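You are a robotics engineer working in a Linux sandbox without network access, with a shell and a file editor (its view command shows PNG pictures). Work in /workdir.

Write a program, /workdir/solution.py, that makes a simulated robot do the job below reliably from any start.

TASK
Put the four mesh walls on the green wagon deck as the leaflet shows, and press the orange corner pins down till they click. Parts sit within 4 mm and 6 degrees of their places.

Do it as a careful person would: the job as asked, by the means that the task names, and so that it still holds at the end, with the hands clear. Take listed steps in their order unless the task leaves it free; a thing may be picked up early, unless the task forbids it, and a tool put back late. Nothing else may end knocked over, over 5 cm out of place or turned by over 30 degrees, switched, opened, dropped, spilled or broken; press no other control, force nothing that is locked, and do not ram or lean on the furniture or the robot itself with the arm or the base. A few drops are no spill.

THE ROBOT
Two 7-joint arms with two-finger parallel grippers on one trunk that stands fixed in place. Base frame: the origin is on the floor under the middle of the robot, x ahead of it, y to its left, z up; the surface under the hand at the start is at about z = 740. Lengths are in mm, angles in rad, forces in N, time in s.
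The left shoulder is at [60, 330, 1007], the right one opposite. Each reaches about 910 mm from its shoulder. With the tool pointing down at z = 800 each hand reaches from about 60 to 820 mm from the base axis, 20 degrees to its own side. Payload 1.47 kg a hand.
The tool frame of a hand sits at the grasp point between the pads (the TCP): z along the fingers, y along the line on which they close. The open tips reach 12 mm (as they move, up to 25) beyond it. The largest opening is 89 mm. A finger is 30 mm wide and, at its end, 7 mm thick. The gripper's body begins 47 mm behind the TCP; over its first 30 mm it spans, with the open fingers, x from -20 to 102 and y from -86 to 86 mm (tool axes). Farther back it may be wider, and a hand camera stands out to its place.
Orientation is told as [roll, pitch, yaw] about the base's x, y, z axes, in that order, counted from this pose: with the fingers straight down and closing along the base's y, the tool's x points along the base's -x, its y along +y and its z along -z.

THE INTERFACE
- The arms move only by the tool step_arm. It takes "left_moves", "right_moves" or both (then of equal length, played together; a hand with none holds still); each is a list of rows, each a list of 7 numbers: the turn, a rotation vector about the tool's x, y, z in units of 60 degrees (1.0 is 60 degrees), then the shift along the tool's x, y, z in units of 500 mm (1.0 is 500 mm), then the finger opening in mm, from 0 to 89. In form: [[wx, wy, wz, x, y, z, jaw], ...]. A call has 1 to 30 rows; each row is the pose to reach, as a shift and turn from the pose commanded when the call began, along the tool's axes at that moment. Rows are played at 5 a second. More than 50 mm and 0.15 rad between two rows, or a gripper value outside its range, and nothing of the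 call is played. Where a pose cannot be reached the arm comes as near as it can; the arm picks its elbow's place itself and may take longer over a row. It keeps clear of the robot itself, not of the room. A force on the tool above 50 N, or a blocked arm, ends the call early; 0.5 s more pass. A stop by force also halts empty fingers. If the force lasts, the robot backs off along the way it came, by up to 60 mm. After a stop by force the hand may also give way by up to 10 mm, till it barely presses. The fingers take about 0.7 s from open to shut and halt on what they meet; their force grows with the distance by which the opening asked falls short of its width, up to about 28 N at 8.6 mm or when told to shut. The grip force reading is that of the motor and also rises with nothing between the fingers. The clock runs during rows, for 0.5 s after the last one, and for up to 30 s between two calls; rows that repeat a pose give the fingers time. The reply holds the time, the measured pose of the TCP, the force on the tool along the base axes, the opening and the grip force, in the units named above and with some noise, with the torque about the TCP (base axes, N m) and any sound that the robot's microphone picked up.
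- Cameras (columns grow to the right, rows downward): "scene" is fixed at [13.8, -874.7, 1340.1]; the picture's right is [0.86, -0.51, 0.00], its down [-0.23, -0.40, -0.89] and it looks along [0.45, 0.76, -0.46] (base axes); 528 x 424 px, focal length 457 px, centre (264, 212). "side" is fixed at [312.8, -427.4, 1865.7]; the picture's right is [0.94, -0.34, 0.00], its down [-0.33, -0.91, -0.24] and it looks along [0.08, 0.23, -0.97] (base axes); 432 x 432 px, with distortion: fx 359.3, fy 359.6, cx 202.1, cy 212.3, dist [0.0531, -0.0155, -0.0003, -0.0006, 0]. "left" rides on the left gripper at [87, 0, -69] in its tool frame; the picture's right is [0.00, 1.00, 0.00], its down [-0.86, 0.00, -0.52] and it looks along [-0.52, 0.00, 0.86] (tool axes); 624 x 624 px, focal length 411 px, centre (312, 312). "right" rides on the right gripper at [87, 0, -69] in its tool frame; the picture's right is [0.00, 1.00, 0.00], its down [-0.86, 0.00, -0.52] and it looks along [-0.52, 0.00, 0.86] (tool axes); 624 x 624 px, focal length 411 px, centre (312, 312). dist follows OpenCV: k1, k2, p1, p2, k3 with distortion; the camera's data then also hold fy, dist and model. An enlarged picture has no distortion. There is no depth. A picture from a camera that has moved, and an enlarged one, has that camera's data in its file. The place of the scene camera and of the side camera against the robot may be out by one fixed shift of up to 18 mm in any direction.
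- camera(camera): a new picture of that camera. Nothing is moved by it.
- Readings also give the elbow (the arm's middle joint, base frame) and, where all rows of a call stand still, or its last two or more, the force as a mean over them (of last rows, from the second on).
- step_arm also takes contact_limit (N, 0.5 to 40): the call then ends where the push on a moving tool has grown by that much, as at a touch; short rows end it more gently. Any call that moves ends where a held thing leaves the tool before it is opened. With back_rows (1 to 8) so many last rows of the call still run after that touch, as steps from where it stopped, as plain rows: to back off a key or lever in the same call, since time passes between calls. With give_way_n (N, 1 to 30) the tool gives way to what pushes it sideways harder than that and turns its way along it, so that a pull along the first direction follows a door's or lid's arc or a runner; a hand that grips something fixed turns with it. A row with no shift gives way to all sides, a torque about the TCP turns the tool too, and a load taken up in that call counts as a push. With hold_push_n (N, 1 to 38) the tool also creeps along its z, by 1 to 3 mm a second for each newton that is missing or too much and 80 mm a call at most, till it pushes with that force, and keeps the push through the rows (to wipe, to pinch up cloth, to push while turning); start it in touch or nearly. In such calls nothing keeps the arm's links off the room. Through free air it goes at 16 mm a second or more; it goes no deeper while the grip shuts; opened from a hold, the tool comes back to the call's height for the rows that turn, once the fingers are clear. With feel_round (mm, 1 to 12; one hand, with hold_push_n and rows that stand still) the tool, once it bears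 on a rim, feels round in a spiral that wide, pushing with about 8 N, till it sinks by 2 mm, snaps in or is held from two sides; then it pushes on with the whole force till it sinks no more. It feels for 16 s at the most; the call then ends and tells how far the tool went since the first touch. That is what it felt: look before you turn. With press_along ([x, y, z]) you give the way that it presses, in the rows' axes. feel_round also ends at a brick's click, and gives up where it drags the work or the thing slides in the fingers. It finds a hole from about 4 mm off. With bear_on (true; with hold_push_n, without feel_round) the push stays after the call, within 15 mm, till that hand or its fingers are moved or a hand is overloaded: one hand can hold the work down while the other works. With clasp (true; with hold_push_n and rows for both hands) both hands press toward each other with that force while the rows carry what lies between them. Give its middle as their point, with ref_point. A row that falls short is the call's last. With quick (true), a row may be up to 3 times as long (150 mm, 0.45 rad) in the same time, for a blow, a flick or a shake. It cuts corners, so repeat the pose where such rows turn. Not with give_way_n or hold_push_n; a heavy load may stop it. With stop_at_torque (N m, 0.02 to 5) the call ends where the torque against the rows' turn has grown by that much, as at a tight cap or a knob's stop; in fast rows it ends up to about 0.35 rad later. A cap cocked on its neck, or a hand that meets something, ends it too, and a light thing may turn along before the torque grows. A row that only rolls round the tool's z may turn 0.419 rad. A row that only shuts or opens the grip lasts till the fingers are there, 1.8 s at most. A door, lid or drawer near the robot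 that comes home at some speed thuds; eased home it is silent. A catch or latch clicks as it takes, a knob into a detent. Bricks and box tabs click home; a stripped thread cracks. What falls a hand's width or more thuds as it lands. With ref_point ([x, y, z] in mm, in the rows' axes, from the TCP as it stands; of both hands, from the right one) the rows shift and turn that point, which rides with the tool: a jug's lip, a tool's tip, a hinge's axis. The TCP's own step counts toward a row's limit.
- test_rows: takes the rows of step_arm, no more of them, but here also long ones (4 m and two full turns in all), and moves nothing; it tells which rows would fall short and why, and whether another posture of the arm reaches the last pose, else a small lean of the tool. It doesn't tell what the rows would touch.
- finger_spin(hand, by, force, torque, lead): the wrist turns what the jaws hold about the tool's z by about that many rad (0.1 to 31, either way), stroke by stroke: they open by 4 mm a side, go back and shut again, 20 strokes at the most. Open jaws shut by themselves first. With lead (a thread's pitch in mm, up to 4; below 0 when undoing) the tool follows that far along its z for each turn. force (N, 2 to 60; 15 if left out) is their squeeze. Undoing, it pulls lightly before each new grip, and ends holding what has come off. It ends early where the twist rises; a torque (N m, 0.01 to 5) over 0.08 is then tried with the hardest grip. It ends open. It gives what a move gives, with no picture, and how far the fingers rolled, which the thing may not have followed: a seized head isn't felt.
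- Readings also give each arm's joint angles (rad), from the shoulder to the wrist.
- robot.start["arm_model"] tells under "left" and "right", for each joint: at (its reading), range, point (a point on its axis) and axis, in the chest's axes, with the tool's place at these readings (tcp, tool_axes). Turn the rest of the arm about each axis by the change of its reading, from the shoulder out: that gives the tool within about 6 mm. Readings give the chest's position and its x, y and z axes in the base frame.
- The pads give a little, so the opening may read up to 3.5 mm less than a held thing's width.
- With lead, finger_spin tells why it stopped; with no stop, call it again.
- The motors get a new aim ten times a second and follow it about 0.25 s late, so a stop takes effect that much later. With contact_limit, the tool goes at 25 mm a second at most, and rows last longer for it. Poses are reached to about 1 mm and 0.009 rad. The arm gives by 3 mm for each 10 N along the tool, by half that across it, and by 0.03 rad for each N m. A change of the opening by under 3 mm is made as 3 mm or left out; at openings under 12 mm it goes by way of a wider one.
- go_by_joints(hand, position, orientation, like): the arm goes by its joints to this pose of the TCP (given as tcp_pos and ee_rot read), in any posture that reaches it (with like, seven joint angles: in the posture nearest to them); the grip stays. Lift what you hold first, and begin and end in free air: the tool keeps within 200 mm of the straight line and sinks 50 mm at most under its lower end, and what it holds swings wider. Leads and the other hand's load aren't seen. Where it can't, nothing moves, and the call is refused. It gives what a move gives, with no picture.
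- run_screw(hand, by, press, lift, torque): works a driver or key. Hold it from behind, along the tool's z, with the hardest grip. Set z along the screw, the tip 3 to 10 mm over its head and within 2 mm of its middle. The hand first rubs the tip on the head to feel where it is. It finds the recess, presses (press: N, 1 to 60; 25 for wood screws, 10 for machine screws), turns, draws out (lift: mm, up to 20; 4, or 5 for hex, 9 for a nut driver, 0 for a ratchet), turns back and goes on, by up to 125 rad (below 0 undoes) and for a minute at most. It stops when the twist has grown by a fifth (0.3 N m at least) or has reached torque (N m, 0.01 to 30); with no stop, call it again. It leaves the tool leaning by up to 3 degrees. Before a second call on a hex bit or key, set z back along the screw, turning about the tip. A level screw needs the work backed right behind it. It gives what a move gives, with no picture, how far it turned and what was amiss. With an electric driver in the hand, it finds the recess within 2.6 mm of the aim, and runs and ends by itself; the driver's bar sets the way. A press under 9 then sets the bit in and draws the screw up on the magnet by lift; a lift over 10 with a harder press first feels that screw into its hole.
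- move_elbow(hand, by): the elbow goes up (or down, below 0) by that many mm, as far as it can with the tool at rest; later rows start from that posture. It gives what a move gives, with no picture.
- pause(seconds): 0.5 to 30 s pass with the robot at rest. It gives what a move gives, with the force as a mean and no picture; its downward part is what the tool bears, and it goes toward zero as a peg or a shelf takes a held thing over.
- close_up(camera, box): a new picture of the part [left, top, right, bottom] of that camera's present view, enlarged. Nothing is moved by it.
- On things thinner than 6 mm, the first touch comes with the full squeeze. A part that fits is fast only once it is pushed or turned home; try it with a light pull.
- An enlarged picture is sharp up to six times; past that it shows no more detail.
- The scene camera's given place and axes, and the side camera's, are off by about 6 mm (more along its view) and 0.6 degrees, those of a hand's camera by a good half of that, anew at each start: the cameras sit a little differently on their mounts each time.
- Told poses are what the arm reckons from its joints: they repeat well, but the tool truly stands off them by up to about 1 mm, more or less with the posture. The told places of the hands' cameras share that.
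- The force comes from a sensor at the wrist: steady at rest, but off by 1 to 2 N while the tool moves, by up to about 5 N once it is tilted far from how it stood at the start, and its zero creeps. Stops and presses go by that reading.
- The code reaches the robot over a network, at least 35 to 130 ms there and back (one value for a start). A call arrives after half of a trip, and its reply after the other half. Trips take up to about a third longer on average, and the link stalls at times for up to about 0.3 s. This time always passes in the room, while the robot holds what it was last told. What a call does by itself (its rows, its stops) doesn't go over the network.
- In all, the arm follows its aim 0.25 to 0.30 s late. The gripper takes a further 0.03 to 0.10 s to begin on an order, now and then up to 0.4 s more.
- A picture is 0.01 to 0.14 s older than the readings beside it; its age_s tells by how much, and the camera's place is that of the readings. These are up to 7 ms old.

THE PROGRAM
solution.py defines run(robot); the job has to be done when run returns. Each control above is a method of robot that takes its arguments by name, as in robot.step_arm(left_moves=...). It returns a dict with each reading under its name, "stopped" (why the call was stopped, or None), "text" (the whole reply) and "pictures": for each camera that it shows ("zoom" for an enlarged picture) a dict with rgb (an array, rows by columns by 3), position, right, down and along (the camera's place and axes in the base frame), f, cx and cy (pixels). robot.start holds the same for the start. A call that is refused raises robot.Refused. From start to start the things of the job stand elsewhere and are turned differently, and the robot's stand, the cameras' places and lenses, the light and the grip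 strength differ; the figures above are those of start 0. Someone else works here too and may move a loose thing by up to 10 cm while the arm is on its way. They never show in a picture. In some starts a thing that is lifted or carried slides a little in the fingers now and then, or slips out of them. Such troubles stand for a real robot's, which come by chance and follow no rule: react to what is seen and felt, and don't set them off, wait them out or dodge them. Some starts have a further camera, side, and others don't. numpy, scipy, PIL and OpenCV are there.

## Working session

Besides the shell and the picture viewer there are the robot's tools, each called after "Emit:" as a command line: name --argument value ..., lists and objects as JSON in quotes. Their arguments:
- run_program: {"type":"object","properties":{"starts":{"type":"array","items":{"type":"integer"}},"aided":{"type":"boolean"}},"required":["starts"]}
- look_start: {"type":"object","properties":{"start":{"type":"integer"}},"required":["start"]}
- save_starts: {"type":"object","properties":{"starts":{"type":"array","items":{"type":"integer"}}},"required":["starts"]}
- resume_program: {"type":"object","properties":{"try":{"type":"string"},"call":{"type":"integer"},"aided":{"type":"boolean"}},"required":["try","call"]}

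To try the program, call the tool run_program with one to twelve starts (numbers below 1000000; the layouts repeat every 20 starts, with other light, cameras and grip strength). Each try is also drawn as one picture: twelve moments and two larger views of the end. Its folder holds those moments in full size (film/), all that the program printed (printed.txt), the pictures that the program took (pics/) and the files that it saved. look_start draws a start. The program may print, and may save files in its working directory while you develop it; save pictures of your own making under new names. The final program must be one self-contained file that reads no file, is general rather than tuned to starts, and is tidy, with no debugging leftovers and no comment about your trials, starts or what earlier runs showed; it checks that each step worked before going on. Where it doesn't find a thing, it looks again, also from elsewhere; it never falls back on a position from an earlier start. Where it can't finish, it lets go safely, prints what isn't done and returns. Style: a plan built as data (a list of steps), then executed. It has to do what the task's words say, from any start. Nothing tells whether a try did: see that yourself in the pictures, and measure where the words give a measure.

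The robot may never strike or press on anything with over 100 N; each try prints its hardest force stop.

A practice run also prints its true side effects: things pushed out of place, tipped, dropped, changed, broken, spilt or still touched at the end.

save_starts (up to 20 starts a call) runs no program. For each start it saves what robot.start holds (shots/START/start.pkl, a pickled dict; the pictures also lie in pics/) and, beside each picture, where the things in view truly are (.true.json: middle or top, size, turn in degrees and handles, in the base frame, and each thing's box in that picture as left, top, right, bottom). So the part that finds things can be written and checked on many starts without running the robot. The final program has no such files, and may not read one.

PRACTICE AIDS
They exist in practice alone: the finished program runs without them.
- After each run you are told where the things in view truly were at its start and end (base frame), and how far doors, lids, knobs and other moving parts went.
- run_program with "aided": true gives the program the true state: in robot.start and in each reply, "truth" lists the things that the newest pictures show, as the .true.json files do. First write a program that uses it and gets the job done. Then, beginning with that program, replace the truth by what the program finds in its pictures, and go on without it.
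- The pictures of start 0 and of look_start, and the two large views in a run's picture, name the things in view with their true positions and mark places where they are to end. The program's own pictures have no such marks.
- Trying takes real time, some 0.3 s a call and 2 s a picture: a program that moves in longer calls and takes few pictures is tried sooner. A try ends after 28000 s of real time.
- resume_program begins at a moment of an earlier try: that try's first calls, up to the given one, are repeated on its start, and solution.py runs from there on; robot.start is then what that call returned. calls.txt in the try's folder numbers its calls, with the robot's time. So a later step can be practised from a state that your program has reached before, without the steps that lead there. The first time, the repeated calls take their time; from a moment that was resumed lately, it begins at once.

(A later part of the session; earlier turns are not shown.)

```bash
cd /workdir && sed -n 880,1310p core.py
```

```text
class Pin(Part):
    """A corner pin. Its own frame lies on top of its head, with z along the shaft."""
    width, length, middle, spins = HEAD_WIDTH, PIN_LENGTH, HEAD_HEIGHT / 2 * UP, np.radians(range(0, 360, 15))
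    grips = [head_grip(), *(head_grip(below_top, sense * pitch) for below_top in (1, HEAD_HEIGHT / 2)
                            for sense in (-1, 1) for pitch in np.radians(range(20, 111, 10)))]

    def __init__(self, pose):
        super().__init__(pose)
        self.clicked = False
        self.holders = pose.point(np.outer(PIN_LENGTH - np.arange(0, PIN_HOLDER_HEIGHT, HOLDER_RADIUS), UP))

    def box(self):
        return self.pose.point(self.middle + box_points([-0.8 * HEAD_WIDTH] * 3, [0.8 * HEAD_WIDTH] * 3))

    def balls(self):
        """The middles of balls that fill it, and their radius."""
        return self.pose.point(np.linspace(self.middle, PIN_LENGTH * UP, 20)), HEAD_WIDTH / 2

    def sight(self, hand, guess):
        """Its pose by its head if it stands upright where it is guessed to, or None."""
        head = hand.pinpoint(guess.place - HEAD_SEEN_BELOW_TOP * UP, hand.deck.axes[:, 0], spot_head)
        if head is None or distance(head[:2], guess.place[:2]) > 8:
            return None
        return Pose(head + HEAD_SEEN_BELOW_TOP * UP, facing(0))

    def fit(self, views, near, deck, parts):
        """Its pose in some views, however it lies, or None."""
        return fit_pin(views, near, [part.box() for part in parts if isinstance(part, Pin) and part is not self])

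    def lift_off(self, hand):
        """A pin that may stand in a hole is drawn along its shaft."""
        hand.draw_out(-self.pose.axes[:, 2] if is_straight(self.pose.axes, LEAN_IN_HOLE) else UP)


# ---------------------------------------------------------------- the job

@dataclass
class Step:
    stage: int
    text: str
    action: callable
    hand: Hand
    part: Part
    on_deck: np.ndarray


class Job:
    def __init__(self, robot):
        self.hands = self.left, self.right = Hand(robot, "left"), Hand(robot, "right")
        self.walls, self.pins = [], []

    def helper_of(self, hand):
        return self.right if hand is self.left else self.left

    # Looking the kit over

    def clear_hands(self):
        for hand in self.hands:
            hand.rise_to(PARK[2] - 30)
        for hand in sorted(self.hands, key=lambda hand: -hand.side * hand.place[1]):
            hand.park()

    def find_deck(self):
        """The deck's rough pose, or None."""
        for hand in self.hands:
            for place, heading, lean in DECK_SEARCH:
                hand.put_camera(place * hand.mirror, heading * hand.side, lean)
                view = hand.look()
                deck = match_deck(view)
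                if deck is not None:
                    hand.park()
                    return fit_deck([view], deck, hand.mount, 12, [0] * 6 + DECK_FREEDOM)[0]
            hand.park()
        return None

    def survey(self, hand, deck, aside=0):
        """Look the kit over with one hand, and gauge the deck and that camera's mount on the deck's holes."""
        views, mount = [], hand.mount
        for place, heading, lean in SURVEY_FROM_DECK:
            hand.put_camera(deck.place + np.add(place, [aside, aside, 0]) * hand.mirror, heading * hand.side, lean)
            views.append(hand.look())
        hand.park()
        for reach in (14, 4):
            deck, mount, agreed = fit_deck(views, deck, mount, reach, MOUNT_FREEDOM + DECK_FREEDOM)
        if agreed >= 24:
            hand.deck, hand.mount = deck, mount
        return views

    def find_kit(self):
        deck = self.find_deck()
        if deck is None:
            raise Trouble("the deck was not found")
        for aside in (0, 35, -35):
            views = [view for hand in self.hands for view in self.survey(hand, deck, aside)]
            deck, self.walls, self.pins = self.left.deck or deck, [], []
            for kind in (LONG_SIDE, LONG_SIDE, SHORT_END, SHORT_END):
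                pose = find_standing_wall(views, deck, kind, [wall.eyes() for wall in self.walls])
                self.walls += [] if pose is None else [Wall(kind, pose)]
            for _ in CORNERS:
                head = find_head(views, deck.point(WALL_FOOT), 550, [pin.box() for pin in self.pins])
                self.pins += [] if head is None else [Pin(Pose(head + Pin.middle, facing(0)))]
            if self.left.deck and self.right.deck and len(self.walls) == len(self.pins) == 4:
                return
        raise Trouble(f"the kit was not made out in full ({len(self.walls)} walls and {len(self.pins)} pins)")

    def follow_deck(self):
        """Look for the deck all over, as it may have been moved, and gauge it anew where it shows."""
        self.clear_hands()
        deck = self.find_deck()
        if deck is not None:
            for hand in self.hands:
                self.survey(hand, deck)

    # The plan

    def plan(self):
        """The leaflet's order: the short ends, the long sides, then the pins."""
        corners = {(x > 0, y > 0): np.array([x, y, 0.0]) for x, y, _ in CORNERS}
        steps = []

        def walls(kind):
            return sorted((wall for wall in self.walls if wall.kind is kind), key=lambda wall: -wall.pose.place[1])

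        for hand, wall in zip(self.hands, walls(SHORT_END)):
            ends = np.array([corners[far, hand is self.left] for far in (False, True)])
            steps.append(Step(1, f"the {hand.name} short end", self.stand_wall, hand, wall, ends))
        for hand, wall in zip(self.hands, walls(LONG_SIDE)):
            far = (hand is self.left) == (self.left.deck.place[1] >= 0)
            ends = np.array([corners[far, left] for left in (False, True)])
            steps.append(Step(2, f"the {'far' if far else 'near'} long side", self.stand_wall, hand, wall, ends))
        pins = sorted(self.pins, key=lambda pin: -pin.pose.place[1])
        for hand, pair in zip(self.hands, (pins[:2], pins[2:])):
            for far, pin in zip((False, True), sorted(pair, key=lambda pin: pin.pose.place[0])):
                text = f"the {'far' if far else 'near'} {hand.name} pin"
                steps.append(Step(3, text, self.lock_corner, hand, pin, corners[far, hand is self.left]))
        return steps

    def carry_out(self, step):
        """Repeat a step's action until that finds its part in place. Returns whether it did."""
        helper = self.helper_of(step.hand)
        for _ in range(ATTEMPTS):
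            try:
                if step.action(step.hand, step.part, step.on_deck):
                    return True
            except (Trouble, step.hand.robot.Refused) as trouble:
                print(f"{step.text}: {trouble}")
                if distance(helper.place, PARK * helper.mirror) > 20:
                    helper.back_off()
                    helper.park()
                step.hand.back_off()
        return False

    # Finding a part and picking it up

    def search(self, hand, part, near):
        """The pose of a part that stands, leans or lies round about a pose, or None."""
        for _ in range(3):
            middle = near.point(part.middle)
            views = hand.look_round(middle, near.axes[:, 0], part.length)
            near = part.fit(views, middle, hand.deck, self.walls + self.pins)
            if near is None or distance(near.point(part.middle), middle) < 80:
                return near
        return None

    def locate(self, hand, part, seat):
        """Find a part where it was taken, where it was last seen, or else round about these and the deck."""
        def sightings():
            places = [pose for pose in (part.taken_to, part.pose) if pose is not None]
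            yield from (part.sight(hand, pose) for pose in places if is_straight(pose.axes))
            places += [Pose(hand.deck.point(WALL_FOOT), seat.axes), seat]
            yield from (self.search(hand, part, pose) for pose in places)

        pose = next(filter(None, sightings()), None)
        if pose is None:
            raise Trouble("it is not seen anywhere")
        part.pose, part.taken_to = pose, None

    def choose_grip(self, hand, part):
        """The plainest grip on a part for which the hand has room and reach, and the part's pose to go with it."""
        ground = min(hand.deck.place[2] - DECK_ABOVE_BOARD, part.pose.point(part.middle)[2] - part.width / 2)
        balls = [other.balls() for other in self.walls + self.pins if other is not part]
        balls += [(other.holders, HOLDER_RADIUS) for other in self.walls + self.pins]
        balls += [(hand.deck.point(box_points((-125, -210, 0), (125, 210, 0), (21, 35, 1))), 0)]
        middles = np.concatenate([points for points, _ in balls])
        radii = np.concatenate([np.full(len(points), radius) for points, radius in balls])

        def cost(choice):
            grip, pose = choice
            tool = pose @ grip.tool
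            x, y, z = tool.own(middles).T[..., None]
            least_x, most_x, most_y, most_z = HAND_BLOCKS.T
            gaps = np.maximum(np.maximum(least_x - x, x - most_x), np.maximum(np.abs(y) - most_y, z - most_z))
            crowding = max(0, 4 - (gaps.min(axis=1) - radii).min())
            scraping = max(0, 4 + ground - tool.point(HAND_CORNERS)[:, 2].min())
            reach = distance(tool.point(WRIST), SHOULDER * hand.mirror)
            strain = abs(reach - np.clip(reach, *WRIST_REACH))
            lean = np.arccos(np.clip(-tool.axes[2, 2], -1, 1))
            missed = sum(distance(tool.point(WRIST / 4), other.point(WRIST / 4)) < 20 for other in part.missed_grips)
            twist = -tool.axes[:, 0] @ [1, -hand.side, 0]
            return (crowding + scraping / 2 + strain / 5 + grip.awkwardness + lean + 6 * lean ** 3
                    + 4 * missed + 0.3 * twist)

        return min(product(part.grips, map(part.pose.spun, part.spins)), key=cost)

    def pick_up(self, hand, part):
        """Get a part into the hand, however it lies. Returns the grip that was used."""
        grip, part.pose = self.choose_grip(hand, part)
        tool = part.pose @ grip.tool
        part.missed_grips.append(tool)
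        hand.take(tool, part.width, feel=8 * grip.makeshift)
        part.lift_off(hand)
        part.missed_grips.pop()
        middle = part.pose.point(part.middle)
        part.in_hand = grip.tool.inverse().moved((hand.put_back_at.own(middle) - tool.own(middle)) * [1, 0, 1])
        return grip

    # Changing a grip in the air

    def offer(self, holder, part, pose):
        """Bring the middle of a held part to a pose above the kit."""
        tool = pose @ Pose(-part.middle, np.eye(3)) @ part.in_hand.inverse()
        holder.carry_over(tool, TURNING_HEIGHT)
        holder.travel(tool)

    def hand_over(self, giver, part, grip, width):
        """Let the other hand take a part in the air; grip is the taker's pose in the part's frame."""
        taker, tool = self.helper_of(giver), giver @ part.in_hand @ grip
        taker.travel(taker.clear_of(tool))
        try:
            taker.grasp(tool, width, opening=56)
        except Trouble:
            taker.withdraw()
            raise
        part.in_hand = grip.inverse()
        taker.put_back_at = Pose(taker.deck.point(WALL_MIDDLE), facing(taker.inward))
        giver.withdraw()

    def gauge_wall(self, hand, wall):
        """Show a held wall to the other hand's camera, to learn how it sits in the fingers."""
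        helper = self.helper_of(hand)
        showing = Pose(SHOWING_PLACE * hand.mirror, facing(0))
        hand.carry_over(showing, TURNING_HEIGHT if hand.axes[2, 2] > -0.5 else CARRY_HEIGHT)
        hand.travel(showing)
        middle = (hand @ wall.in_hand).point(WALL_MIDDLE)
        seen = wall.fit(helper.look_across(middle), middle, helper.deck, self.walls)
        helper.park()
        if seen is None:
            raise Trouble("it is not seen in the fingers")
        wall.in_hand = hand.inverse() @ seen.spun(np.pi * (seen.axes[:, 0] @ hand.axes[:, 0] < 0))
        bar = wall.in_hand.point(BAR / 2 * UP)
        if abs(bar[1]) < BAR / 2:  # The pads centre the top bar and square it up more truly than it is seen.
            roll, pitch, _ = Rotation.from_matrix(wall.in_hand.axes).as_euler("xyz")
            axes = turned(pitch * LEFT) @ turned(roll * (abs(roll) > 0.03) * AHEAD)
            wall.in_hand = Pose(bar * [1, 0, 1] - BAR / 2 * axes[:, 2], axes)

    def regrip_wall(self, hand, wall):
        """Change a pinch for the plain grip, while the other hand lets the wall hang from its end post."""
        helper, place, sideways = self.helper_of(hand), PASSING_PLACE * hand.mirror, facing(hand.inward, QUARTER)
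        self.gauge_wall(hand, wall)
        face_on = sideways @ turned(np.sign(wall.in_hand.axes[2, 1]) * QUARTER * AHEAD)
        end_post = np.array([wall.length / 2 - GRIP_DEPTH, 0, WALL_HEIGHT / 2 + wall.kind.eye_drop / 2])
        self.offer(hand, wall, Pose(place, face_on))
        self.hand_over(hand, wall, Pose(end_post, face_on.T @ facing(0)), BAR)
        self.offer(helper, wall, Pose(place, sideways))
        self.hand_over(helper, wall, bar_grip().tool, BAR)

    def regrip_pin(self, hand, pin):
        """Change a pitched grip for the plain one, while the other hand holds the pin upright by its shaft."""
        helper, upright = self.helper_of(hand), facing(np.sign(pin.in_hand.axes[2, 0]) * hand.inward)
        camera_below = facing(-helper.inward, -QUARTER)
        self.offer(hand, pin, Pose(PASSING_PLACE * hand.mirror, upright))
        self.hand_over(hand, pin, Pose(0.55 * PIN_LENGTH * UP, upright.T @ camera_below), SHAFT_WIDTH)
        self.hand_over(helper, pin, Pose(GRIP_DEPTH * UP, upright.T @ facing(0)), HEAD_WIDTH)

    # Standing a wall on the deck

    def seat_of(self, hand, corners):
        """A wall's pose between two corners, turned the way that suits the hand."""
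        ends = hand.deck.point(corners)
        return Pose(ends.mean(axis=0) + WALL_HEIGHT * UP, upright_along(ends[1] - ends[0], [1, -hand.side, 0]))

    def check_deck(self, hand, wall, seat):
        """Measure the deck afresh from over a wall's seat, with the hand turned as it will be there.

        If its holes do not show where they were, the deck is looked for again.
        """
        heading = np.arctan2(seat.axes[1, 0], seat.axes[0, 0])
        hand.put_camera(seat.point([wall.kind.eye_span / 2 - 40, 0, GRIP_DEPTH - 340]), heading, 0.0)
        deck, _, agreed = fit_deck([hand.look()], hand.deck, hand.mount, 10, [0] * 6 + [1.5, 1.5, 0, 0.005])
        if agreed >= 2:
            hand.deck = deck
        else:
            self.follow_deck()

    def stand_wall(self, hand, wall, corners):
        seat = self.seat_of(hand, corners)
        self.locate(hand, wall, seat)
        if wall.stands_at(seat):
            return True
        self.check_deck(hand, wall, seat)
        seat = self.seat_of(hand, corners)
        grip = self.pick_up(hand, wall)
        square = is_straight(wall.pose.axes) and is_straight(grip.tool.axes)
        if grip.makeshift:
            self.regrip_wall(hand, wall)
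        for sure in (square, False, False):
            if not sure:
                self.gauge_wall(hand, wall)
            hand.carry_over(seat @ wall.in_hand.inverse())
            wall.taken_to = seat
            if self.lower_wall(hand, wall, seat):
                hand.let_go()
                return False
        raise Trouble("its pegs do not find their holes")

    def lower_wall(self, hand, wall, seat):
        """Lower a held wall's pegs into their holes, feeling about for them. Returns whether they went in."""
        def foot():
            lever = wall.in_hand.point(WALL_FOOT)
            if is_straight(wall.in_hand.axes):
                depth = held_wall_depth(hand.look_closely(hand.point([62, 0, 0]), 20), hand)
                lever[2] = lever[2] if depth is None else WALL_HEIGHT + depth
            return lever

        sill = Pose(seat.point(WALL_FOOT), seat.axes @ wall.in_hand.axes.T)
        hand.settle(sill.moved((WALL_HEIGHT + 10) * UP), foot())
        hand.shift(-(WALL_HEIGHT - PEG_LENGTH) * UP, stride=8, contact_limit=5)
        for along, across in FEELING_PATTERN:
            lever = foot()
            hand.settle(sill.moved(seat.axes @ [along, across, -PEG_LENGTH - 10]), lever)
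            hand.shift(-(PEG_LENGTH + 20) * UP, stride=5, contact_limit=8)
            if hand.point(lever)[2] - sill.place[2] < PEG_LENGTH / 3:
                return True
            hand.shift(14 * UP, stride=10)
        return False

    # Locking a corner with its pin

    def lock_corner(self, hand, pin, corner):
        place = hand.deck.point(corner + WALL_HEIGHT * UP)
        eye = Pose(place, upright_along(hand.deck.axes[:, 1], place - hand.deck.place))
        self.locate(hand, pin, eye)
        top = pin.pose.place
        if is_straight(pin.pose.axes, 0.14) and distance(top[:2], place[:2]) < 8 and top[2] > place[2]:
            if pin.clicked and top[2] < place[2] + HEAD_HEIGHT + 12:
                return True
            pin.clicked = self.press_pin(hand, top[2], eye)
            pin.taken_to = eye.at_height(hand.place[2] - SHUT_TIPS)
            hand.move(eye.at_height(hand.place[2] + 100))
            return False
        if is_straight(pin.pose.axes):
            hand.take(Pose(top, eye.axes) @ head_grip().tool, HEAD_WIDTH)
            pin.lift_off(hand)
        elif self.pick_up(hand, pin).makeshift:
            self.regrip_pin(hand, pin)
        hand.carry_over(eye)
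        pin.taken_to = eye.moved(90 * UP)
        self.thread_pin(hand, eye)
        hand.let_go()
        return False

    def thread_pin(self, hand, eye):
        """Lower a held pin through a corner's two eyes, aiming its tip at the upper one by sight."""
        def look():
            view = hand.look_closely(hand.point([0, 0, 50]), 52)
            reach = held_pin_reach(view, hand)
            return view, np.array([0, 0, PIN_LENGTH - GRIP_DEPTH if reach is None else reach])

        lever = look()[1]
        for along, across in FEELING_PATTERN:
            hand.settle(eye.moved(20 * UP), lever)
            view, lever = look()
            tip = spot_tip(view, hand.point(lever))
            if tip is not None:
                lever = hand.own(tip)
            pixel = spot_eye(view, eye.place, 5)
            target = eye if pixel is None else Pose(view.on_level(pixel, eye.place[2]), eye.axes)
            hand.settle(target.moved(eye.axes @ [along, across, -12]), lever)
            dragged = hand.shift(-70 * UP, stride=5, contact_limit=3)
            depth = eye.place[2] - hand.point(look()[1])[2]
            if depth > 35 and (dragged or tip is not None):
                return
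            hand.shift((depth + 20) * UP, stride=10)
        raise Trouble("its tip does not find the eyes")

    def press_pin(self, hand, top_z, eye):
        """Press a threaded pin home with the shut fingertips. Returns whether it is latched there."""
        home_z = eye.place[2] + HEAD_HEIGHT + SHUT_TIPS
        start = eye.at_height(top_z + SHUT_TIPS + 12)
        hand.jaw = 0
        hand.travel(start.at_height(max(start.place[2] + 20, hand.place[2])))
        hand.travel(start)
        hand.settle(start)
        unloaded = hand.force
        hand.shift(-25 * UP, stride=5, contact_limit=3)
        for _ in range(26):
            push = hand.force - unloaded
            if hand.clicked or push[2] > PRESS_FORCE or hand.place[2] < home_z - 5:
                break
            tip_in_deck = hand.place[2] < home_z + 13
            sideways = 0.4 * push[:2] if tip_in_deck else beyond((eye.place - hand.place)[:2], 0.4)
            hand.shift(np.append(sideways, -6), beyond(hand.turn_to(eye.axes), 0.004), stride=2 if tip_in_deck else 8)
        clicked = hand.clicked
        if clicked:
            hand.shift(-2.5 * UP)
        return clicked or (push[2] > PRESS_FORCE and hand.place[2] < home_z + 1)


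def run(robot):
    job = Job(robot)
    try:
        job.clear_hands()
        job.find_kit()
    except Trouble as trouble:
        print(f"Nothing is assembled: {trouble}.")
        job.clear_hands()
        return
    undone = []
    for step in job.plan():
        blocked = any(earlier.stage < step.stage for earlier in undone)
        if blocked or not job.carry_out(step):
            undone.append(step)
        if not blocked:
            step.hand.park()
    print("Not done: " + ", ".join(step.text for step in undone) + "." if undone else "The wagon bed is assembled.")
```

Emit:
run_program --starts '[212,213,214,215,216,217,218,219,234,237,254,257]'

```text
start 212: the program ran to its end; ended at 549 s after 369 calls; force stops 0; side effects: none; picture: runs/075_start212/film.png
truly, at the start (base frame, mm): short mesh end middle [369.0, 335.0, 811.0], turned 0.0 degrees; long mesh side middle [551.0, 270.0, 811.0], turned -90.0 degrees; short mesh end middle [369.0, -235.0, 811.0], turned 0.0 degrees; long mesh side middle [551.0, -170.0, 811.0], turned -90.0 degrees; corner pin middle [308.0, 415.0, 819.0], turned -90.0 degrees; corner pin middle [398.0, 415.0, 819.0], turned -90.0 degrees; corner pin middle [308.0, -315.0, 819.0], turned -90.0 degrees; corner pin middle [398.0, -315.0, 819.0], turned -90.0 degrees; wagon deck middle [374.0, 50.0, 762.0], turned -90.0 degrees; wagon bed kit board middle [403.0, 50.0, 768.0], turned -90.0 degrees
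truly, at the end (base frame, mm): short mesh end middle [374.0, 250.0, 813.0], turned 0.0 degrees; long mesh side middle [489.0, 50.0, 814.0], turned -90.0 degrees; short mesh end middle [374.0, -150.0, 813.0], turned 0.0 degrees; long mesh side middle [259.0, 50.0, 813.0], turned -90.0 degrees; corner pin middle [259.0, 250.0, 827.0], turned -90.0 degrees; corner pin middle [489.0, 250.0, 827.0], turned -90.0 degrees; corner pin middle [259.0, -150.0, 827.0], turned -90.0 degrees; corner pin middle [489.0, -150.0, 827.0], turned -90.0 degrees
The wagon bed is assembled.

start 213: the program ran to its end; ended at 544 s after 385 calls; force stops 0; side effects: none; picture: runs/075_start213/film.png
truly, at the start (base frame, mm): short mesh end middle [369.0, 335.0, 811.0], turned 0.0 degrees; long mesh side middle [551.0, 270.0, 811.0], turned -90.0 degrees; short mesh end middle [369.0, -235.0, 811.0], turned 0.0 degrees; long mesh side middle [551.0, -170.0, 811.0], turned -90.0 degrees; corner pin middle [308.0, 415.0, 819.0], turned -90.0 degrees; corner pin middle [398.0, 415.0, 819.0], turned -90.0 degrees; corner pin middle [308.0, -315.0, 819.0], turned -90.0 degrees; corner pin middle [398.0, -315.0, 819.0], turned -90.0 degrees; wagon deck middle [374.0, 50.0, 762.0], turned -90.0 degrees; wagon bed kit board middle [403.0, 50.0, 768.0], turned -90.0 degrees
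truly, at the end (base frame, mm): short mesh end middle [375.0, 250.0, 813.0], turned 0.0 degrees; long mesh side middle [489.0, 50.0, 813.0], turned -90.0 degrees; short mesh end middle [374.0, -150.0, 813.0], turned 0.0 degrees; long mesh side middle [259.0, 50.0, 813.0], turned -90.0 degrees; corner pin middle [259.0, 250.0, 827.0], turned -90.0 degrees; corner pin middle [489.0, 250.0, 827.0], turned -90.0 degrees; corner pin middle [259.0, -150.0, 827.0], turned -90.0 degrees; corner pin middle [489.0, -150.0, 827.0], turned -90.0 degrees
The wagon bed is assembled.

start 214: the program ran to its end; ended at 545 s after 379 calls; force stops 0; side effects: none; picture: runs/075_start214/film.png
truly, at the start (base frame, mm): short mesh end middle [469.0, 335.0, 811.0], turned 0.0 degrees; long mesh side middle [651.0, 270.0, 811.0], turned -90.0 degrees; short mesh end middle [469.0, -235.0, 811.0], turned 0.0 degrees; long mesh side middle [651.0, -170.0, 811.0], turned -90.0 degrees; corner pin middle [408.0, 415.0, 819.0], turned -90.0 degrees; corner pin middle [498.0, 415.0, 819.0], turned -90.0 degrees; corner pin middle [408.0, -315.0, 819.0], turned -90.0 degrees; corner pin middle [498.0, -315.0, 819.0], turned -90.0 degrees; wagon deck middle [474.0, 50.0, 762.0], turned -90.0 degrees; wagon bed kit board middle [503.0, 50.0, 768.0], turned -90.0 degrees
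truly, at the end (base frame, mm): short mesh end middle [474.0, 251.0, 813.0], turned 0.0 degrees; long mesh side middle [589.0, 50.0, 814.0], turned -90.0 degrees; short mesh end middle [474.0, -150.0, 813.0], turned 0.0 degrees; long mesh side middle [359.0, 50.0, 813.0], turned -90.0 degrees; corner pin middle [359.0, 250.0, 827.0], turned -91.0 degrees; corner pin middle [589.0, 250.0, 827.0], turned -90.0 degrees; corner pin middle [359.0, -150.0, 827.0], turned -90.0 degrees; corner pin middle [589.0, -150.0, 827.0], turned -90.0 degrees
The wagon bed is assembled.

start 215: the program ran to its end; ended at 559 s after 369 calls; force stops 0; side effects: none; picture: runs/075_start215/film.png
truly, at the start (base frame, mm): short mesh end middle [369.0, 285.0, 811.0], turned 0.0 degrees; long mesh side middle [551.0, 220.0, 811.0], turned -90.0 degrees; short mesh end middle [369.0, -285.0, 811.0], turned 0.0 degrees; long mesh side middle [551.0, -220.0, 811.0], turned -90.0 degrees; corner pin middle [308.0, 365.0, 819.0], turned -90.0 degrees; corner pin middle [398.0, 365.0, 819.0], turned -90.0 degrees; corner pin middle [308.0, -365.0, 819.0], turned -90.0 degrees; corner pin middle [398.0, -365.0, 819.0], turned -90.0 degrees; wagon deck middle [374.0, 0.0, 762.0], turned -90.0 degrees; wagon bed kit board middle [403.0, 0.0, 768.0], turned -90.0 degrees
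truly, at the end (base frame, mm): short mesh end middle [374.0, 200.0, 813.0], turned 0.0 degrees; long mesh side middle [259.0, 0.0, 813.0], turned -90.0 degrees; short mesh end middle [374.0, -200.0, 813.0], turned 0.0 degrees; long mesh side middle [489.0, 0.0, 814.0], turned -90.0 degrees; corner pin middle [259.0, 200.0, 827.0], turned -89.0 degrees; corner pin middle [489.0, 200.0, 827.0], turned -90.0 degrees; corner pin middle [259.0, -200.0, 827.0], turned -90.0 degrees; corner pin middle [489.0, -200.0, 827.0], turned -90.0 degrees
The wagon bed is assembled.

start 216: the program ran to its end; ended at 529 s after 381 calls; force stops 0; side effects: none; picture: runs/075_start216/film.png
truly, at the start (base frame, mm): short mesh end middle [469.0, 235.0, 811.0], turned 0.0 degrees; long mesh side middle [651.0, 170.0, 811.0], turned -90.0 degrees; short mesh end middle [469.0, -335.0, 811.0], turned 0.0 degrees; long mesh side middle [651.0, -270.0, 811.0], turned -90.0 degrees; corner pin middle [408.0, 315.0, 819.0], turned -90.0 degrees; corner pin middle [498.0, 315.0, 819.0], turned -90.0 degrees; corner pin middle [408.0, -415.0, 819.0], turned -90.0 degrees; corner pin middle [498.0, -415.0, 819.0], turned -90.0 degrees; wagon deck middle [474.0, -50.0, 762.0], turned -90.0 degrees; wagon bed kit board middle [503.0, -50.0, 768.0], turned -90.0 degrees
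truly, at the end (base frame, mm): short mesh end middle [474.0, 150.0, 813.0], turned 0.0 degrees; long mesh side middle [359.0, -50.0, 813.0], turned -90.0 degrees; short mesh end middle [475.0, -250.0, 813.0], turned 0.0 degrees; long mesh side middle [589.0, -49.0, 814.0], turned -90.0 degrees; corner pin middle [359.0, 150.0, 827.0], turned -90.0 degrees; corner pin middle [589.0, 150.0, 827.0], turned -79.0 degrees; corner pin middle [359.0, -250.0, 827.0], turned -90.0 degrees; corner pin middle [589.0, -250.0, 827.0], turned -85.0 degrees
The wagon bed is assembled.

start 217: the program ran to its end; ended at 563 s after 375 calls; force stops 0; side effects: none; picture: runs/075_start217/film.png
truly, at the start (base frame, mm): short mesh end middle [419.0, 335.0, 811.0], turned 0.0 degrees; long mesh side middle [601.0, 270.0, 811.0], turned -90.0 degrees; short mesh end middle [419.0, -235.0, 811.0], turned 0.0 degrees; long mesh side middle [601.0, -170.0, 811.0], turned -90.0 degrees; corner pin middle [358.0, 415.0, 819.0], turned -90.0 degrees; corner pin middle [448.0, 415.0, 819.0], turned -90.0 degrees; corner pin middle [358.0, -315.0, 819.0], turned -90.0 degrees; corner pin middle [448.0, -315.0, 819.0], turned -90.0 degrees; wagon deck middle [424.0, 50.0, 762.0], turned -90.0 degrees; wagon bed kit board middle [453.0, 50.0, 768.0], turned -90.0 degrees
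truly, at the end (base frame, mm): short mesh end middle [424.0, 250.0, 813.0], turned 0.0 degrees; long mesh side middle [539.0, 50.0, 814.0], turned -90.0 degrees; short mesh end middle [424.0, -150.0, 813.0], turned 0.0 degrees; long mesh side middle [309.0, 50.0, 813.0], turned -90.0 degrees; corner pin middle [309.0, 250.0, 827.0], turned -90.0 degrees; corner pin middle [539.0, 250.0, 827.0], turned -90.0 degrees; corner pin middle [309.0, -150.0, 827.0], turned -90.0 degrees; corner pin middle [539.0, -150.0, 827.0], turned -90.0 degrees
The wagon bed is assembled.

start 218: the program ran to its end; ended at 559 s after 402 calls; force stops 0; side effects: none; picture: runs/075_start218/film.png
truly, at the start (base frame, mm): short mesh end middle [369.0, 235.0, 811.0], turned 0.0 degrees; long mesh side middle [551.0, 170.0, 811.0], turned -90.0 degrees; short mesh end middle [369.0, -335.0, 811.0], turned 0.0 degrees; long mesh side middle [551.0, -270.0, 811.0], turned -90.0 degrees; corner pin middle [308.0, 315.0, 819.0], turned -90.0 degrees; corner pin middle [398.0, 315.0, 819.0], turned -90.0 degrees; corner pin middle [308.0, -415.0, 819.0], turned -90.0 degrees; corner pin middle [398.0, -415.0, 819.0], turned -90.0 degrees; wagon deck middle [374.0, -50.0, 762.0], turned -90.0 degrees; wagon bed kit board middle [403.0, -50.0, 768.0], turned -90.0 degrees
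truly, at the end (base frame, mm): short mesh end middle [374.0, 150.0, 813.0], turned 0.0 degrees; long mesh side middle [259.0, -50.0, 813.0], turned -90.0 degrees; short mesh end middle [375.0, -250.0, 813.0], turned 0.0 degrees; long mesh side middle [489.0, -49.0, 814.0], turned -90.0 degrees; corner pin middle [259.0, 150.0, 827.0], turned -90.0 degrees; corner pin middle [489.0, 150.0, 827.0], turned -98.0 degrees; corner pin middle [259.0, -250.0, 827.0], turned -89.0 degrees; corner pin middle [489.0, -250.0, 827.0], turned -90.0 degrees
the near long side: it slipped out of the fingers
The wagon bed is assembled.

start 219: the program ran to its end; ended at 547 s after 384 calls; force stops 0; side effects: none; picture: runs/075_start219/film.png
truly, at the start (base frame, mm): short mesh end middle [369.0, 335.0, 811.0], turned 0.0 degrees; long mesh side middle [551.0, 270.0, 811.0], turned -90.0 degrees; short mesh end middle [369.0, -235.0, 811.0], turned 0.0 degrees; long mesh side middle [551.0, -170.0, 811.0], turned -90.0 degrees; corner pin middle [308.0, 415.0, 819.0], turned -90.0 degrees; corner pin middle [398.0, 415.0, 819.0], turned -90.0 degrees; corner pin middle [308.0, -315.0, 819.0], turned -90.0 degrees; corner pin middle [398.0, -315.0, 819.0], turned -90.0 degrees; wagon deck middle [374.0, 50.0, 762.0], turned -90.0 degrees; wagon bed kit board middle [403.0, 50.0, 768.0], turned -90.0 degrees
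truly, at the end (base frame, mm): short mesh end middle [374.0, 250.0, 813.0], turned 0.0 degrees; long mesh side middle [489.0, 50.0, 813.0], turned -90.0 degrees; short mesh end middle [374.0, -150.0, 813.0], turned 0.0 degrees; long mesh side middle [259.0, 50.0, 813.0], turned -90.0 degrees; corner pin middle [259.0, 250.0, 827.0], turned -91.0 degrees; corner pin middle [489.0, 250.0, 827.0], turned -90.0 degrees; corner pin middle [259.0, -150.0, 827.0], turned -90.0 degrees; corner pin middle [489.0, -150.0, 827.0], turned -90.0 degrees
The wagon bed is assembled.

start 234: the program ran to its end; ended at 598 s after 399 calls; force stops 0; side effects: none; picture: runs/075_start234/film.png
truly, at the start (base frame, mm): short mesh end middle [469.0, 335.0, 811.0], turned 0.0 degrees; long mesh side middle [651.0, 270.0, 811.0], turned -90.0 degrees; short mesh end middle [469.0, -235.0, 811.0], turned 0.0 degrees; long mesh side middle [651.0, -170.0, 811.0], turned -90.0 degrees; corner pin middle [408.0, 415.0, 819.0], turned -90.0 degrees; corner pin middle [498.0, 415.0, 819.0], turned -90.0 degrees; corner pin middle [408.0, -315.0, 819.0], turned -90.0 degrees; corner pin middle [498.0, -315.0, 819.0], turned -90.0 degrees; wagon deck middle [474.0, 50.0, 762.0], turned -90.0 degrees; wagon bed kit board middle [503.0, 50.0, 768.0], turned -90.0 degrees
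truly, at the end (base frame, mm): short mesh end middle [474.0, 250.0, 813.0], turned 0.0 degrees; long mesh side middle [589.0, 50.0, 814.0], turned -90.0 degrees; short mesh end middle [474.0, -150.0, 813.0], turned 0.0 degrees; long mesh side middle [359.0, 50.0, 813.0], turned -90.0 degrees; corner pin middle [359.0, 250.0, 827.0], turned -90.0 degrees; corner pin middle [589.0, 250.0, 827.0], turned -89.0 degrees; corner pin middle [359.0, -150.0, 827.0], turned -90.0 degrees; corner pin middle [589.0, -150.0, 827.0], turned -90.0 degrees
the far long side: it slipped out of the fingers
The wagon bed is assembled.

start 237: the program ran to its end; ended at 562 s after 389 calls; force stops 0; side effects: none; picture: runs/075_start237/film.png
truly, at the start (base frame, mm): short mesh end middle [419.0, 335.0, 811.0], turned 0.0 degrees; long mesh side middle [601.0, 270.0, 811.0], turned -90.0 degrees; short mesh end middle [419.0, -235.0, 811.0], turned 0.0 degrees; long mesh side middle [601.0, -170.0, 811.0], turned -90.0 degrees; corner pin middle [358.0, 415.0, 819.0], turned -90.0 degrees; corner pin middle [448.0, 415.0, 819.0], turned -90.0 degrees; corner pin middle [358.0, -315.0, 819.0], turned -90.0 degrees; corner pin middle [448.0, -315.0, 819.0], turned -90.0 degrees; wagon deck middle [424.0, 50.0, 762.0], turned -90.0 degrees; wagon bed kit board middle [453.0, 50.0, 768.0], turned -90.0 degrees
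truly, at the end (base frame, mm): short mesh end middle [424.0, 250.0, 813.0], turned 0.0 degrees; long mesh side middle [539.0, 50.0, 814.0], turned -90.0 degrees; short mesh end middle [424.0, -150.0, 813.0], turned 0.0 degrees; long mesh side middle [309.0, 50.0, 813.0], turned -90.0 degrees; corner pin middle [309.0, 250.0, 827.0], turned -91.0 degrees; corner pin middle [539.0, 250.0, 827.0], turned -90.0 degrees; corner pin middle [309.0, -150.0, 827.0], turned -91.0 degrees; corner pin middle [539.0, -150.0, 827.0], turned -90.0 degrees
The wagon bed is assembled.

start 254: the program ran to its end; ended at 547 s after 394 calls; force stops 0; side effects: none; picture: runs/075_start254/film.png
truly, at the start (base frame, mm): short mesh end middle [469.0, 335.0, 811.0], turned 0.0 degrees; long mesh side middle [651.0, 270.0, 811.0], turned -90.0 degrees; short mesh end middle [469.0, -235.0, 811.0], turned 0.0 degrees; long mesh side middle [651.0, -170.0, 811.0], turned -90.0 degrees; corner pin middle [408.0, 415.0, 819.0], turned -90.0 degrees; corner pin middle [498.0, 415.0, 819.0], turned -90.0 degrees; corner pin middle [408.0, -315.0, 819.0], turned -90.0 degrees; corner pin middle [498.0, -315.0, 819.0], turned -90.0 degrees; wagon deck middle [474.0, 50.0, 762.0], turned -90.0 degrees; wagon bed kit board middle [503.0, 50.0, 768.0], turned -90.0 degrees
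truly, at the end (base frame, mm): short mesh end middle [474.0, 251.0, 813.0], turned 0.0 degrees; long mesh side middle [589.0, 51.0, 813.0], turned -90.0 degrees; short mesh end middle [475.0, -149.0, 813.0], turned 0.0 degrees; long mesh side middle [359.0, 51.0, 813.0], turned -90.0 degrees; corner pin middle [359.0, 250.0, 827.0], turned -90.0 degrees; corner pin middle [589.0, 250.0, 827.0], turned -90.0 degrees; corner pin middle [359.0, -150.0, 827.0], turned -90.0 degrees; corner pin middle [589.0, -150.0, 827.0], turned -90.0 degrees
The wagon bed is assembled.

start 257: the program ran to its end; ended at 593 s after 406 calls; force stops 0; side effects: none; picture: runs/075_start257/film.png
truly, at the start (base frame, mm): short mesh end middle [419.0, 335.0, 811.0], turned 0.0 degrees; long mesh side middle [601.0, 270.0, 811.0], turned -90.0 degrees; short mesh end middle [419.0, -235.0, 811.0], turned 0.0 degrees; long mesh side middle [601.0, -170.0, 811.0], turned -90.0 degrees; corner pin middle [358.0, 415.0, 819.0], turned -90.0 degrees; corner pin middle [448.0, 415.0, 819.0], turned -90.0 degrees; corner pin middle [358.0, -315.0, 819.0], turned -90.0 degrees; corner pin middle [448.0, -315.0, 819.0], turned -90.0 degrees; wagon deck middle [424.0, 50.0, 762.0], turned -90.0 degrees; wagon bed kit board middle [453.0, 50.0, 768.0], turned -90.0 degrees
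truly, at the end (base frame, mm): short mesh end middle [424.0, 250.0, 813.0], turned 0.0 degrees; long mesh side middle [539.0, 50.0, 813.0], turned -90.0 degrees; short mesh end middle [424.0, -150.0, 813.0], turned 0.0 degrees; long mesh side middle [309.0, 50.0, 813.0], turned -90.0 degrees; corner pin middle [309.0, 250.0, 827.0], turned -90.0 degrees; corner pin middle [539.0, 250.0, 827.0], turned -90.0 degrees; corner pin middle [309.0, -150.0, 827.0], turned -90.0 degrees; corner pin middle [539.0, -150.0, 827.0], turned -89.0 degrees
The wagon bed is assembled.
```

```bash
cd /workdir && cmp core.py solution.py && echo same && cat devtail.py && cat lg.sh && ls runs/075_start216 && sed -n 255,330p runs/075_start216/calls.txt | cut -c1-160
```

```text
same


# ======== development only ========
import warnings; warnings.simplefilter("ignore", UserWarning)
import pickle as _pk, time as _tm, traceback as _tb, functools as _ft
np.set_printoptions(suppress=True, precision=2, linewidth=220)
_LOG = open("log.txt", "w"); _REC = []; _T = [0.0]; _N = [0]
def log(*a): print("%6.1f #%d" % (_T[0], _N[0]), *a, file=_LOG, flush=True)
class _Proxy:
    def __init__(s, r): s._r = r; s.start = r.start; s.Refused = r.Refused
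    def __getattr__(s, n):
        def f(**kw):
            try: out = getattr(s._r, n)(**kw)
            except s.Refused as e: log("REFUSED", n, e); raise
            _N[0] += 1
            _T[0] = out.get("time_s", _T[0])
            h = kw.get("hand") or kw.get("camera") or ("left" if "left_moves" in kw else "right")
            if n in ("camera", "close_up"): log("      pic", n, h, kw.get("box", ""))
            else:
                extra = [l[:110] for l in out["text"].split("\n") if "heard:" in l]
                log("      ", n[:4], h[0], np.array(out[h + "_tcp_pos"]), np.array(out[h + "_ee_rot"]).round(3).tolist(), "F", out[h + "_ft_force"], "T", out[h + "_ft_torque"], "w", out[h + "_grip_width"],
                    "q", np.round(out[h + "_joint angles"], 1).tolist(), (out["stopped"] or "")[:60], *extra)
            if out.get("truth") is not None and n in ("camera", "close_up"):
                T = out["truth"]; T = T["things"] if isinstance(T, dict) else T
                if n == "camera": log("       truth", [(t["centre"], t["yaw"], t["tilt"]) for t in T if t["tilt"] or t["centre"][2] > 900])
                _REC.append((_N[0], T))
            return out
        return f
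def _show(x):
    if isinstance(x, np.ndarray): return str(x.round(2).tolist()) if x.size < 10 else "arr"
    if isinstance(x, (tuple, list)): return "(" + ", ".join(_show(y) for y in x) + ")" if len(x) < 6 else "[%d]" % len(x)
    if isinstance(x, (Hand, View)): return "."
    if isinstance(x, Pose): return "P(%s %s)" % (x.place.round(1).tolist(), np.degrees(Rotation.from_matrix(x.axes).as_euler("xyz")).round(1).tolist())
    if isinstance(x, Grip): return "Grip(%s)" % _show(x.tool)
    if isinstance(x, Part): return "W" + _show(x.in_hand)
    if isinstance(x, (float, np.floating)): return "%.2f" % x
    if isinstance(x, Step): return x.text
    if isinstance(x, (int, bool, str, type(None), np.bool_)): return str(x)
    return "."
def _trace(f, name):
    @_ft.wraps(f)
    def g(*a, **k):
        try: r = f(*a, **k)
        except Trouble as e: log(name, _show(a), "TROUBLE", e); raise
        log(name, _show(a), "->", _show(r)); return r
    return g
for _n in ("match_deck", "fit_deck", "find_standing_wall", "fit_wall", "find_head", "fit_pin", "spot_eye", "spot_head", "held_wall_depth", "held_pin_reach", "spot_tip"):
    if _n in globals(): globals()[_n] = _trace(globals()[_n], _n)
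for _c, _ns in ((Hand, ("pinpoint", "grasp")), (Wall, ("sight",)), (Pin, ("sight",)), (Job, ("carry_out", "lower_wall", "choose_grip", "gauge_wall", "hand_over", "thread_pin", "press_pin"))):
    for _n in _ns:
        if hasattr(_c, _n): setattr(_c, _n, _trace(getattr(_c, _n), _n))
_travel = Hand.travel
def _travel2(self, pose):
    _travel(self, pose)
    if distance(self.place, pose.place) > 5 or np.linalg.norm(self.turn_to(pose.axes)) > 0.05: log("SHORT", self.name, _show(pose), "by", (self.place - pose.place).round(0), self.turn_to(pose.axes))
Hand.travel = _travel2
_climb = climb
def climb(*a):
    r = _climb(*a); log("   climb %.3f" % r[0]); return r
_co = Job.carry_out
def _co2(self, step):
    _pk.dump(dict(text=step.text, hands=[(h.mount, h.deck.place, np.arctan2(h.deck.axes[1, 0], h.deck.axes[0, 0])) for h in self.hands], walls=[("short end" if w.kind is SHORT_END else "long side", w.eyes()) for w in self.walls], pins=[(p.pose.place - 9 * UP, p.clicked) for p in self.pins]), open("state_%d.pkl" % _N[0], "wb"))
    log("STEP", step.text)
    return _co(self, step)
Job.carry_out = _co2
_run = run
def run(robot):
    try: _run(_Proxy(robot))
    except Exception as e: log(_tb.format_exc()) if type(e).__name__ != "_Done" else 0; raise
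    finally:
        if _REC: _pk.dump(_REC, open("truth.pkl", "wb"))
#!/bin/bash
# lg.sh run from to : compact log
awk -v a=$2 -v b=$3 '{n=substr($2,2)+0; if(n>=a&&n<=b) print}' runs/$1/log.txt | grep -v " pic \|spot_eye\|spot_head" | sed -E 's/ q \[[^]]*\]//; s/ +/ /g; s/, /,/g; s/^ ?[0-9.]+ //; s/stopped in row/ST/' | cut -c1-${4:-170}
calls.txt
film
film.png
pics
printed.txt
solution.py
255 373.7 s close_up
256 376.1 s step_arm
257 377.2 s step_arm
258 378.2 s step_arm
259 379.7 s step_arm
260 380.7 s step_arm
261 381.6 s step_arm
262 382.6 s step_arm
263 383.6 s step_arm
264 384.6 s step_arm
265 385.5 s step_arm
266 386.5 s step_arm
267 387.5 s step_arm
268 388.5 s step_arm
269 389.5 s step_arm
270 390.4 s step_arm
271 392.0 s step_arm
272 393.6 s step_arm
273 394.6 s step_arm
274 396.1 s step_arm
275 397.9 s step_arm
276 398.0 s close_up
277 399.3 s step_arm
278 399.3 s close_up
279 400.6 s step_arm
280 403.6 s go_by_joints
281 405.8 s step_arm
282 405.9 s close_up
283 407.1 s step_arm
284 407.2 s close_up
285 409.4 s step_arm
286 412.8 s step_arm
287 413.9 s step_arm
288 417.1 s step_arm
289 418.7 s step_arm
290 420.5 s step_arm
291 422.1 s step_arm
292 423.8 s step_arm
293 423.9 s close_up
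294 425.8 s step_arm
295 425.9 s close_up
296 427.1 s step_arm
297 428.1 s step_arm
298 431.4 s step_arm
299 431.5 s close_up
300 433.1 s step_arm
301 434.3 s step_arm
302 435.8 s step_arm
303 435.9 s close_up
304 437.1 s step_arm
305 437.1 s close_up
306 438.6 s step_arm
307 439.8 s step_arm
308 440.7 s step_arm
309 441.7 s step_arm
310 443.2 s step_arm
311 444.1 s step_arm
312 445.3 s step_arm
313 446.3 s step_arm
314 447.5 s step_arm
315 448.5 s step_arm
316 449.4 s step_arm
317 450.4 s step_arm
318 451.4 s step_arm
319 452.5 s step_arm
320 453.5 s step_arm
321 454.4 s step_arm
322 456.0 s step_arm
323 457.0 s step_arm
324 458.4 s step_arm
325 459.8 s step_arm
326 459.8 s close_up
327 461.1 s step_arm
328 461.1 s close_up
329 462.3 s step_arm
330 465.6 s go_by_joints
```

View /workdir/runs/075_start216/film.png

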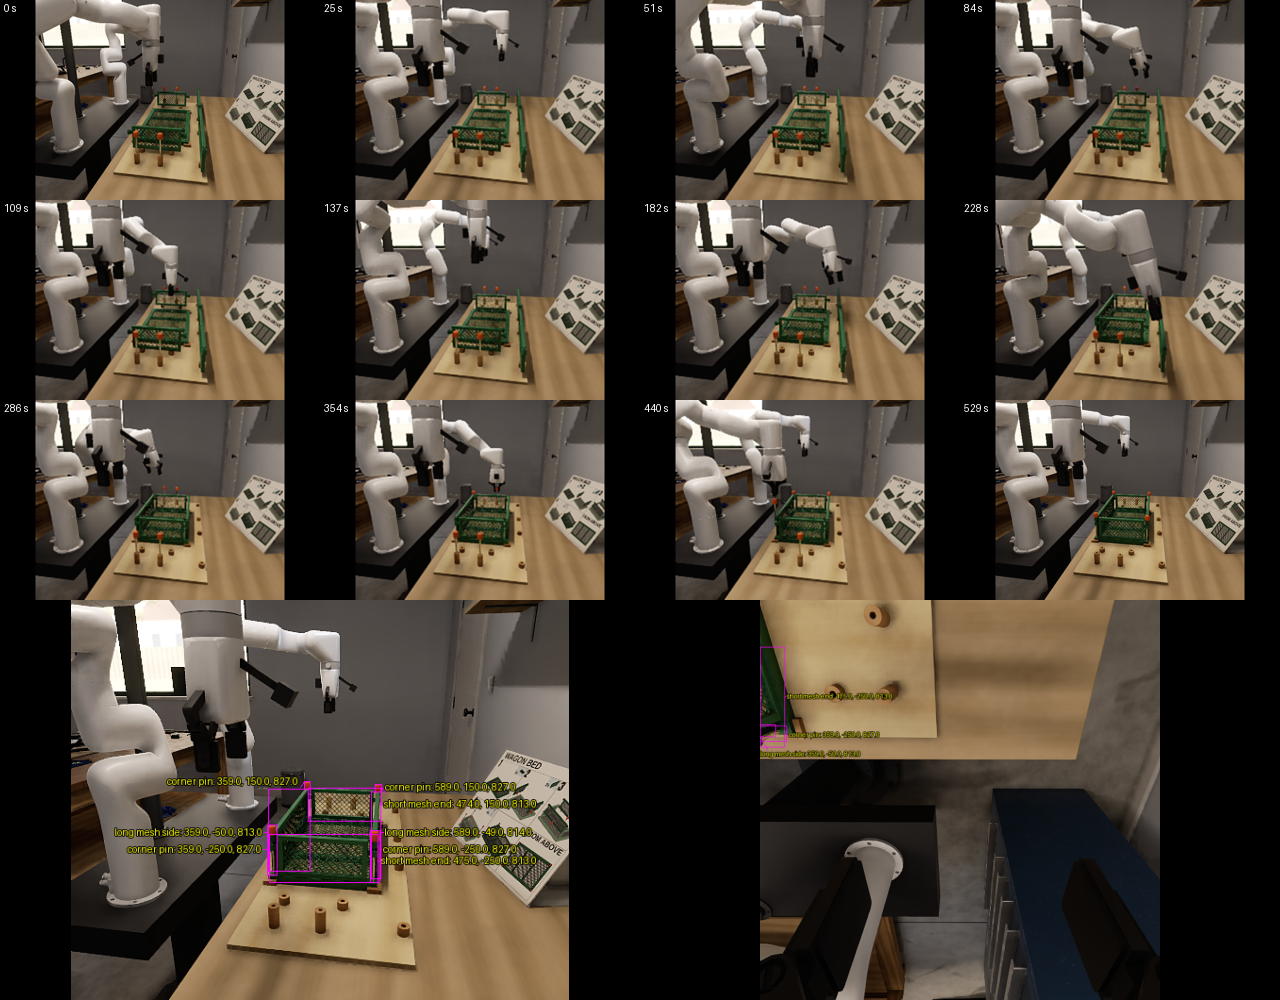

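```bash
cd /workdir && cat core.py devtail.py > solution.py
```

```text
(no output)
```

Emit:
run_program --starts '[216,210,211]' --aided true

```text
start 216: the program ran to its end; ended at 530 s after 381 calls; force stops 0; side effects: none; picture: runs/076_start216/film.png
truly, at the start (base frame, mm): short mesh end middle [469.0, 235.0, 811.0], turned 0.0 degrees; long mesh side middle [651.0, 170.0, 811.0], turned -90.0 degrees; short mesh end middle [469.0, -335.0, 811.0], turned 0.0 degrees; long mesh side middle [651.0, -270.0, 811.0], turned -90.0 degrees; corner pin middle [408.0, 315.0, 819.0], turned -90.0 degrees; corner pin middle [498.0, 315.0, 819.0], turned -90.0 degrees; corner pin middle [408.0, -415.0, 819.0], turned -90.0 degrees; corner pin middle [498.0, -415.0, 819.0], turned -90.0 degrees; wagon deck middle [474.0, -50.0, 762.0], turned -90.0 degrees; wagon bed kit board middle [503.0, -50.0, 768.0], turned -90.0 degrees
truly, at the end (base frame, mm): short mesh end middle [474.0, 150.0, 813.0], turned 0.0 degrees; long mesh side middle [359.0, -50.0, 813.0], turned -90.0 degrees; short mesh end middle [475.0, -250.0, 813.0], turned 0.0 degrees; long mesh side middle [589.0, -49.0, 814.0], turned -90.0 degrees; corner pin middle [359.0, 150.0, 827.0], turned -90.0 degrees; corner pin middle [589.0, 150.0, 827.0], turned -90.0 degrees; corner pin middle [359.0, -250.0, 827.0], turned -90.0 degrees; corner pin middle [589.0, -250.0, 827.0], turned -90.0 degrees
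The wagon bed is assembled.

start 210: the program ran to its end; ended at 571 s after 400 calls; force stops 0; side effects: none; picture: runs/076_start210/film.png
truly, at the start (base frame, mm): short mesh end middle [369.0, 385.0, 811.0], turned 0.0 degrees; long mesh side middle [551.0, 320.0, 811.0], turned -90.0 degrees; short mesh end middle [369.0, -185.0, 811.0], turned 0.0 degrees; long mesh side middle [551.0, -120.0, 811.0], turned -90.0 degrees; corner pin middle [308.0, 465.0, 819.0], turned -90.0 degrees; corner pin middle [398.0, 465.0, 819.0], turned -90.0 degrees; corner pin middle [308.0, -265.0, 819.0], turned -90.0 degrees; corner pin middle [398.0, -265.0, 819.0], turned -90.0 degrees; wagon deck middle [374.0, 100.0, 762.0], turned -90.0 degrees; wagon bed kit board middle [403.0, 100.0, 768.0], turned -90.0 degrees
truly, at the end (base frame, mm): short mesh end middle [374.0, 300.0, 813.0], turned 0.0 degrees; long mesh side middle [489.0, 100.0, 813.0], turned -90.0 degrees; short mesh end middle [373.0, -100.0, 813.0], turned 0.0 degrees; long mesh side middle [259.0, 100.0, 813.0], turned -90.0 degrees; corner pin middle [259.0, 300.0, 827.0], turned -90.0 degrees; corner pin middle [489.0, 300.0, 827.0], turned -90.0 degrees; corner pin middle [259.0, -100.0, 827.0], turned -90.0 degrees; corner pin middle [489.0, -100.0, 827.0], turned -91.0 degrees
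the left short end: it slipped out of the fingers
The wagon bed is assembled.

start 211: the program ran to its end; ended at 543 s after 386 calls; force stops 0; side effects: none; picture: runs/076_start211/film.png
truly, at the start (base frame, mm): short mesh end middle [369.0, 185.0, 811.0], turned 0.0 degrees; long mesh side middle [551.0, 120.0, 811.0], turned -90.0 degrees; short mesh end middle [369.0, -385.0, 811.0], turned 0.0 degrees; long mesh side middle [551.0, -320.0, 811.0], turned -90.0 degrees; corner pin middle [308.0, 265.0, 819.0], turned -90.0 degrees; corner pin middle [398.0, 265.0, 819.0], turned -90.0 degrees; corner pin middle [308.0, -465.0, 819.0], turned -90.0 degrees; corner pin middle [398.0, -465.0, 819.0], turned -90.0 degrees; wagon deck middle [374.0, -100.0, 762.0], turned -90.0 degrees; wagon bed kit board middle [403.0, -100.0, 768.0], turned -90.0 degrees
truly, at the end (base frame, mm): short mesh end middle [374.0, 100.0, 813.0], turned 0.0 degrees; long mesh side middle [259.0, -100.0, 813.0], turned -90.0 degrees; short mesh end middle [374.0, -299.0, 813.0], turned 0.0 degrees; long mesh side middle [489.0, -100.0, 813.0], turned -90.0 degrees; corner pin middle [259.0, 100.0, 827.0], turned -83.0 degrees; corner pin middle [489.0, 100.0, 827.0], turned -90.0 degrees; corner pin middle [259.0, -300.0, 827.0], turned -90.0 degrees; corner pin middle [489.0, -300.0, 827.0], turned -95.0 degrees
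The wagon bed is assembled.
```

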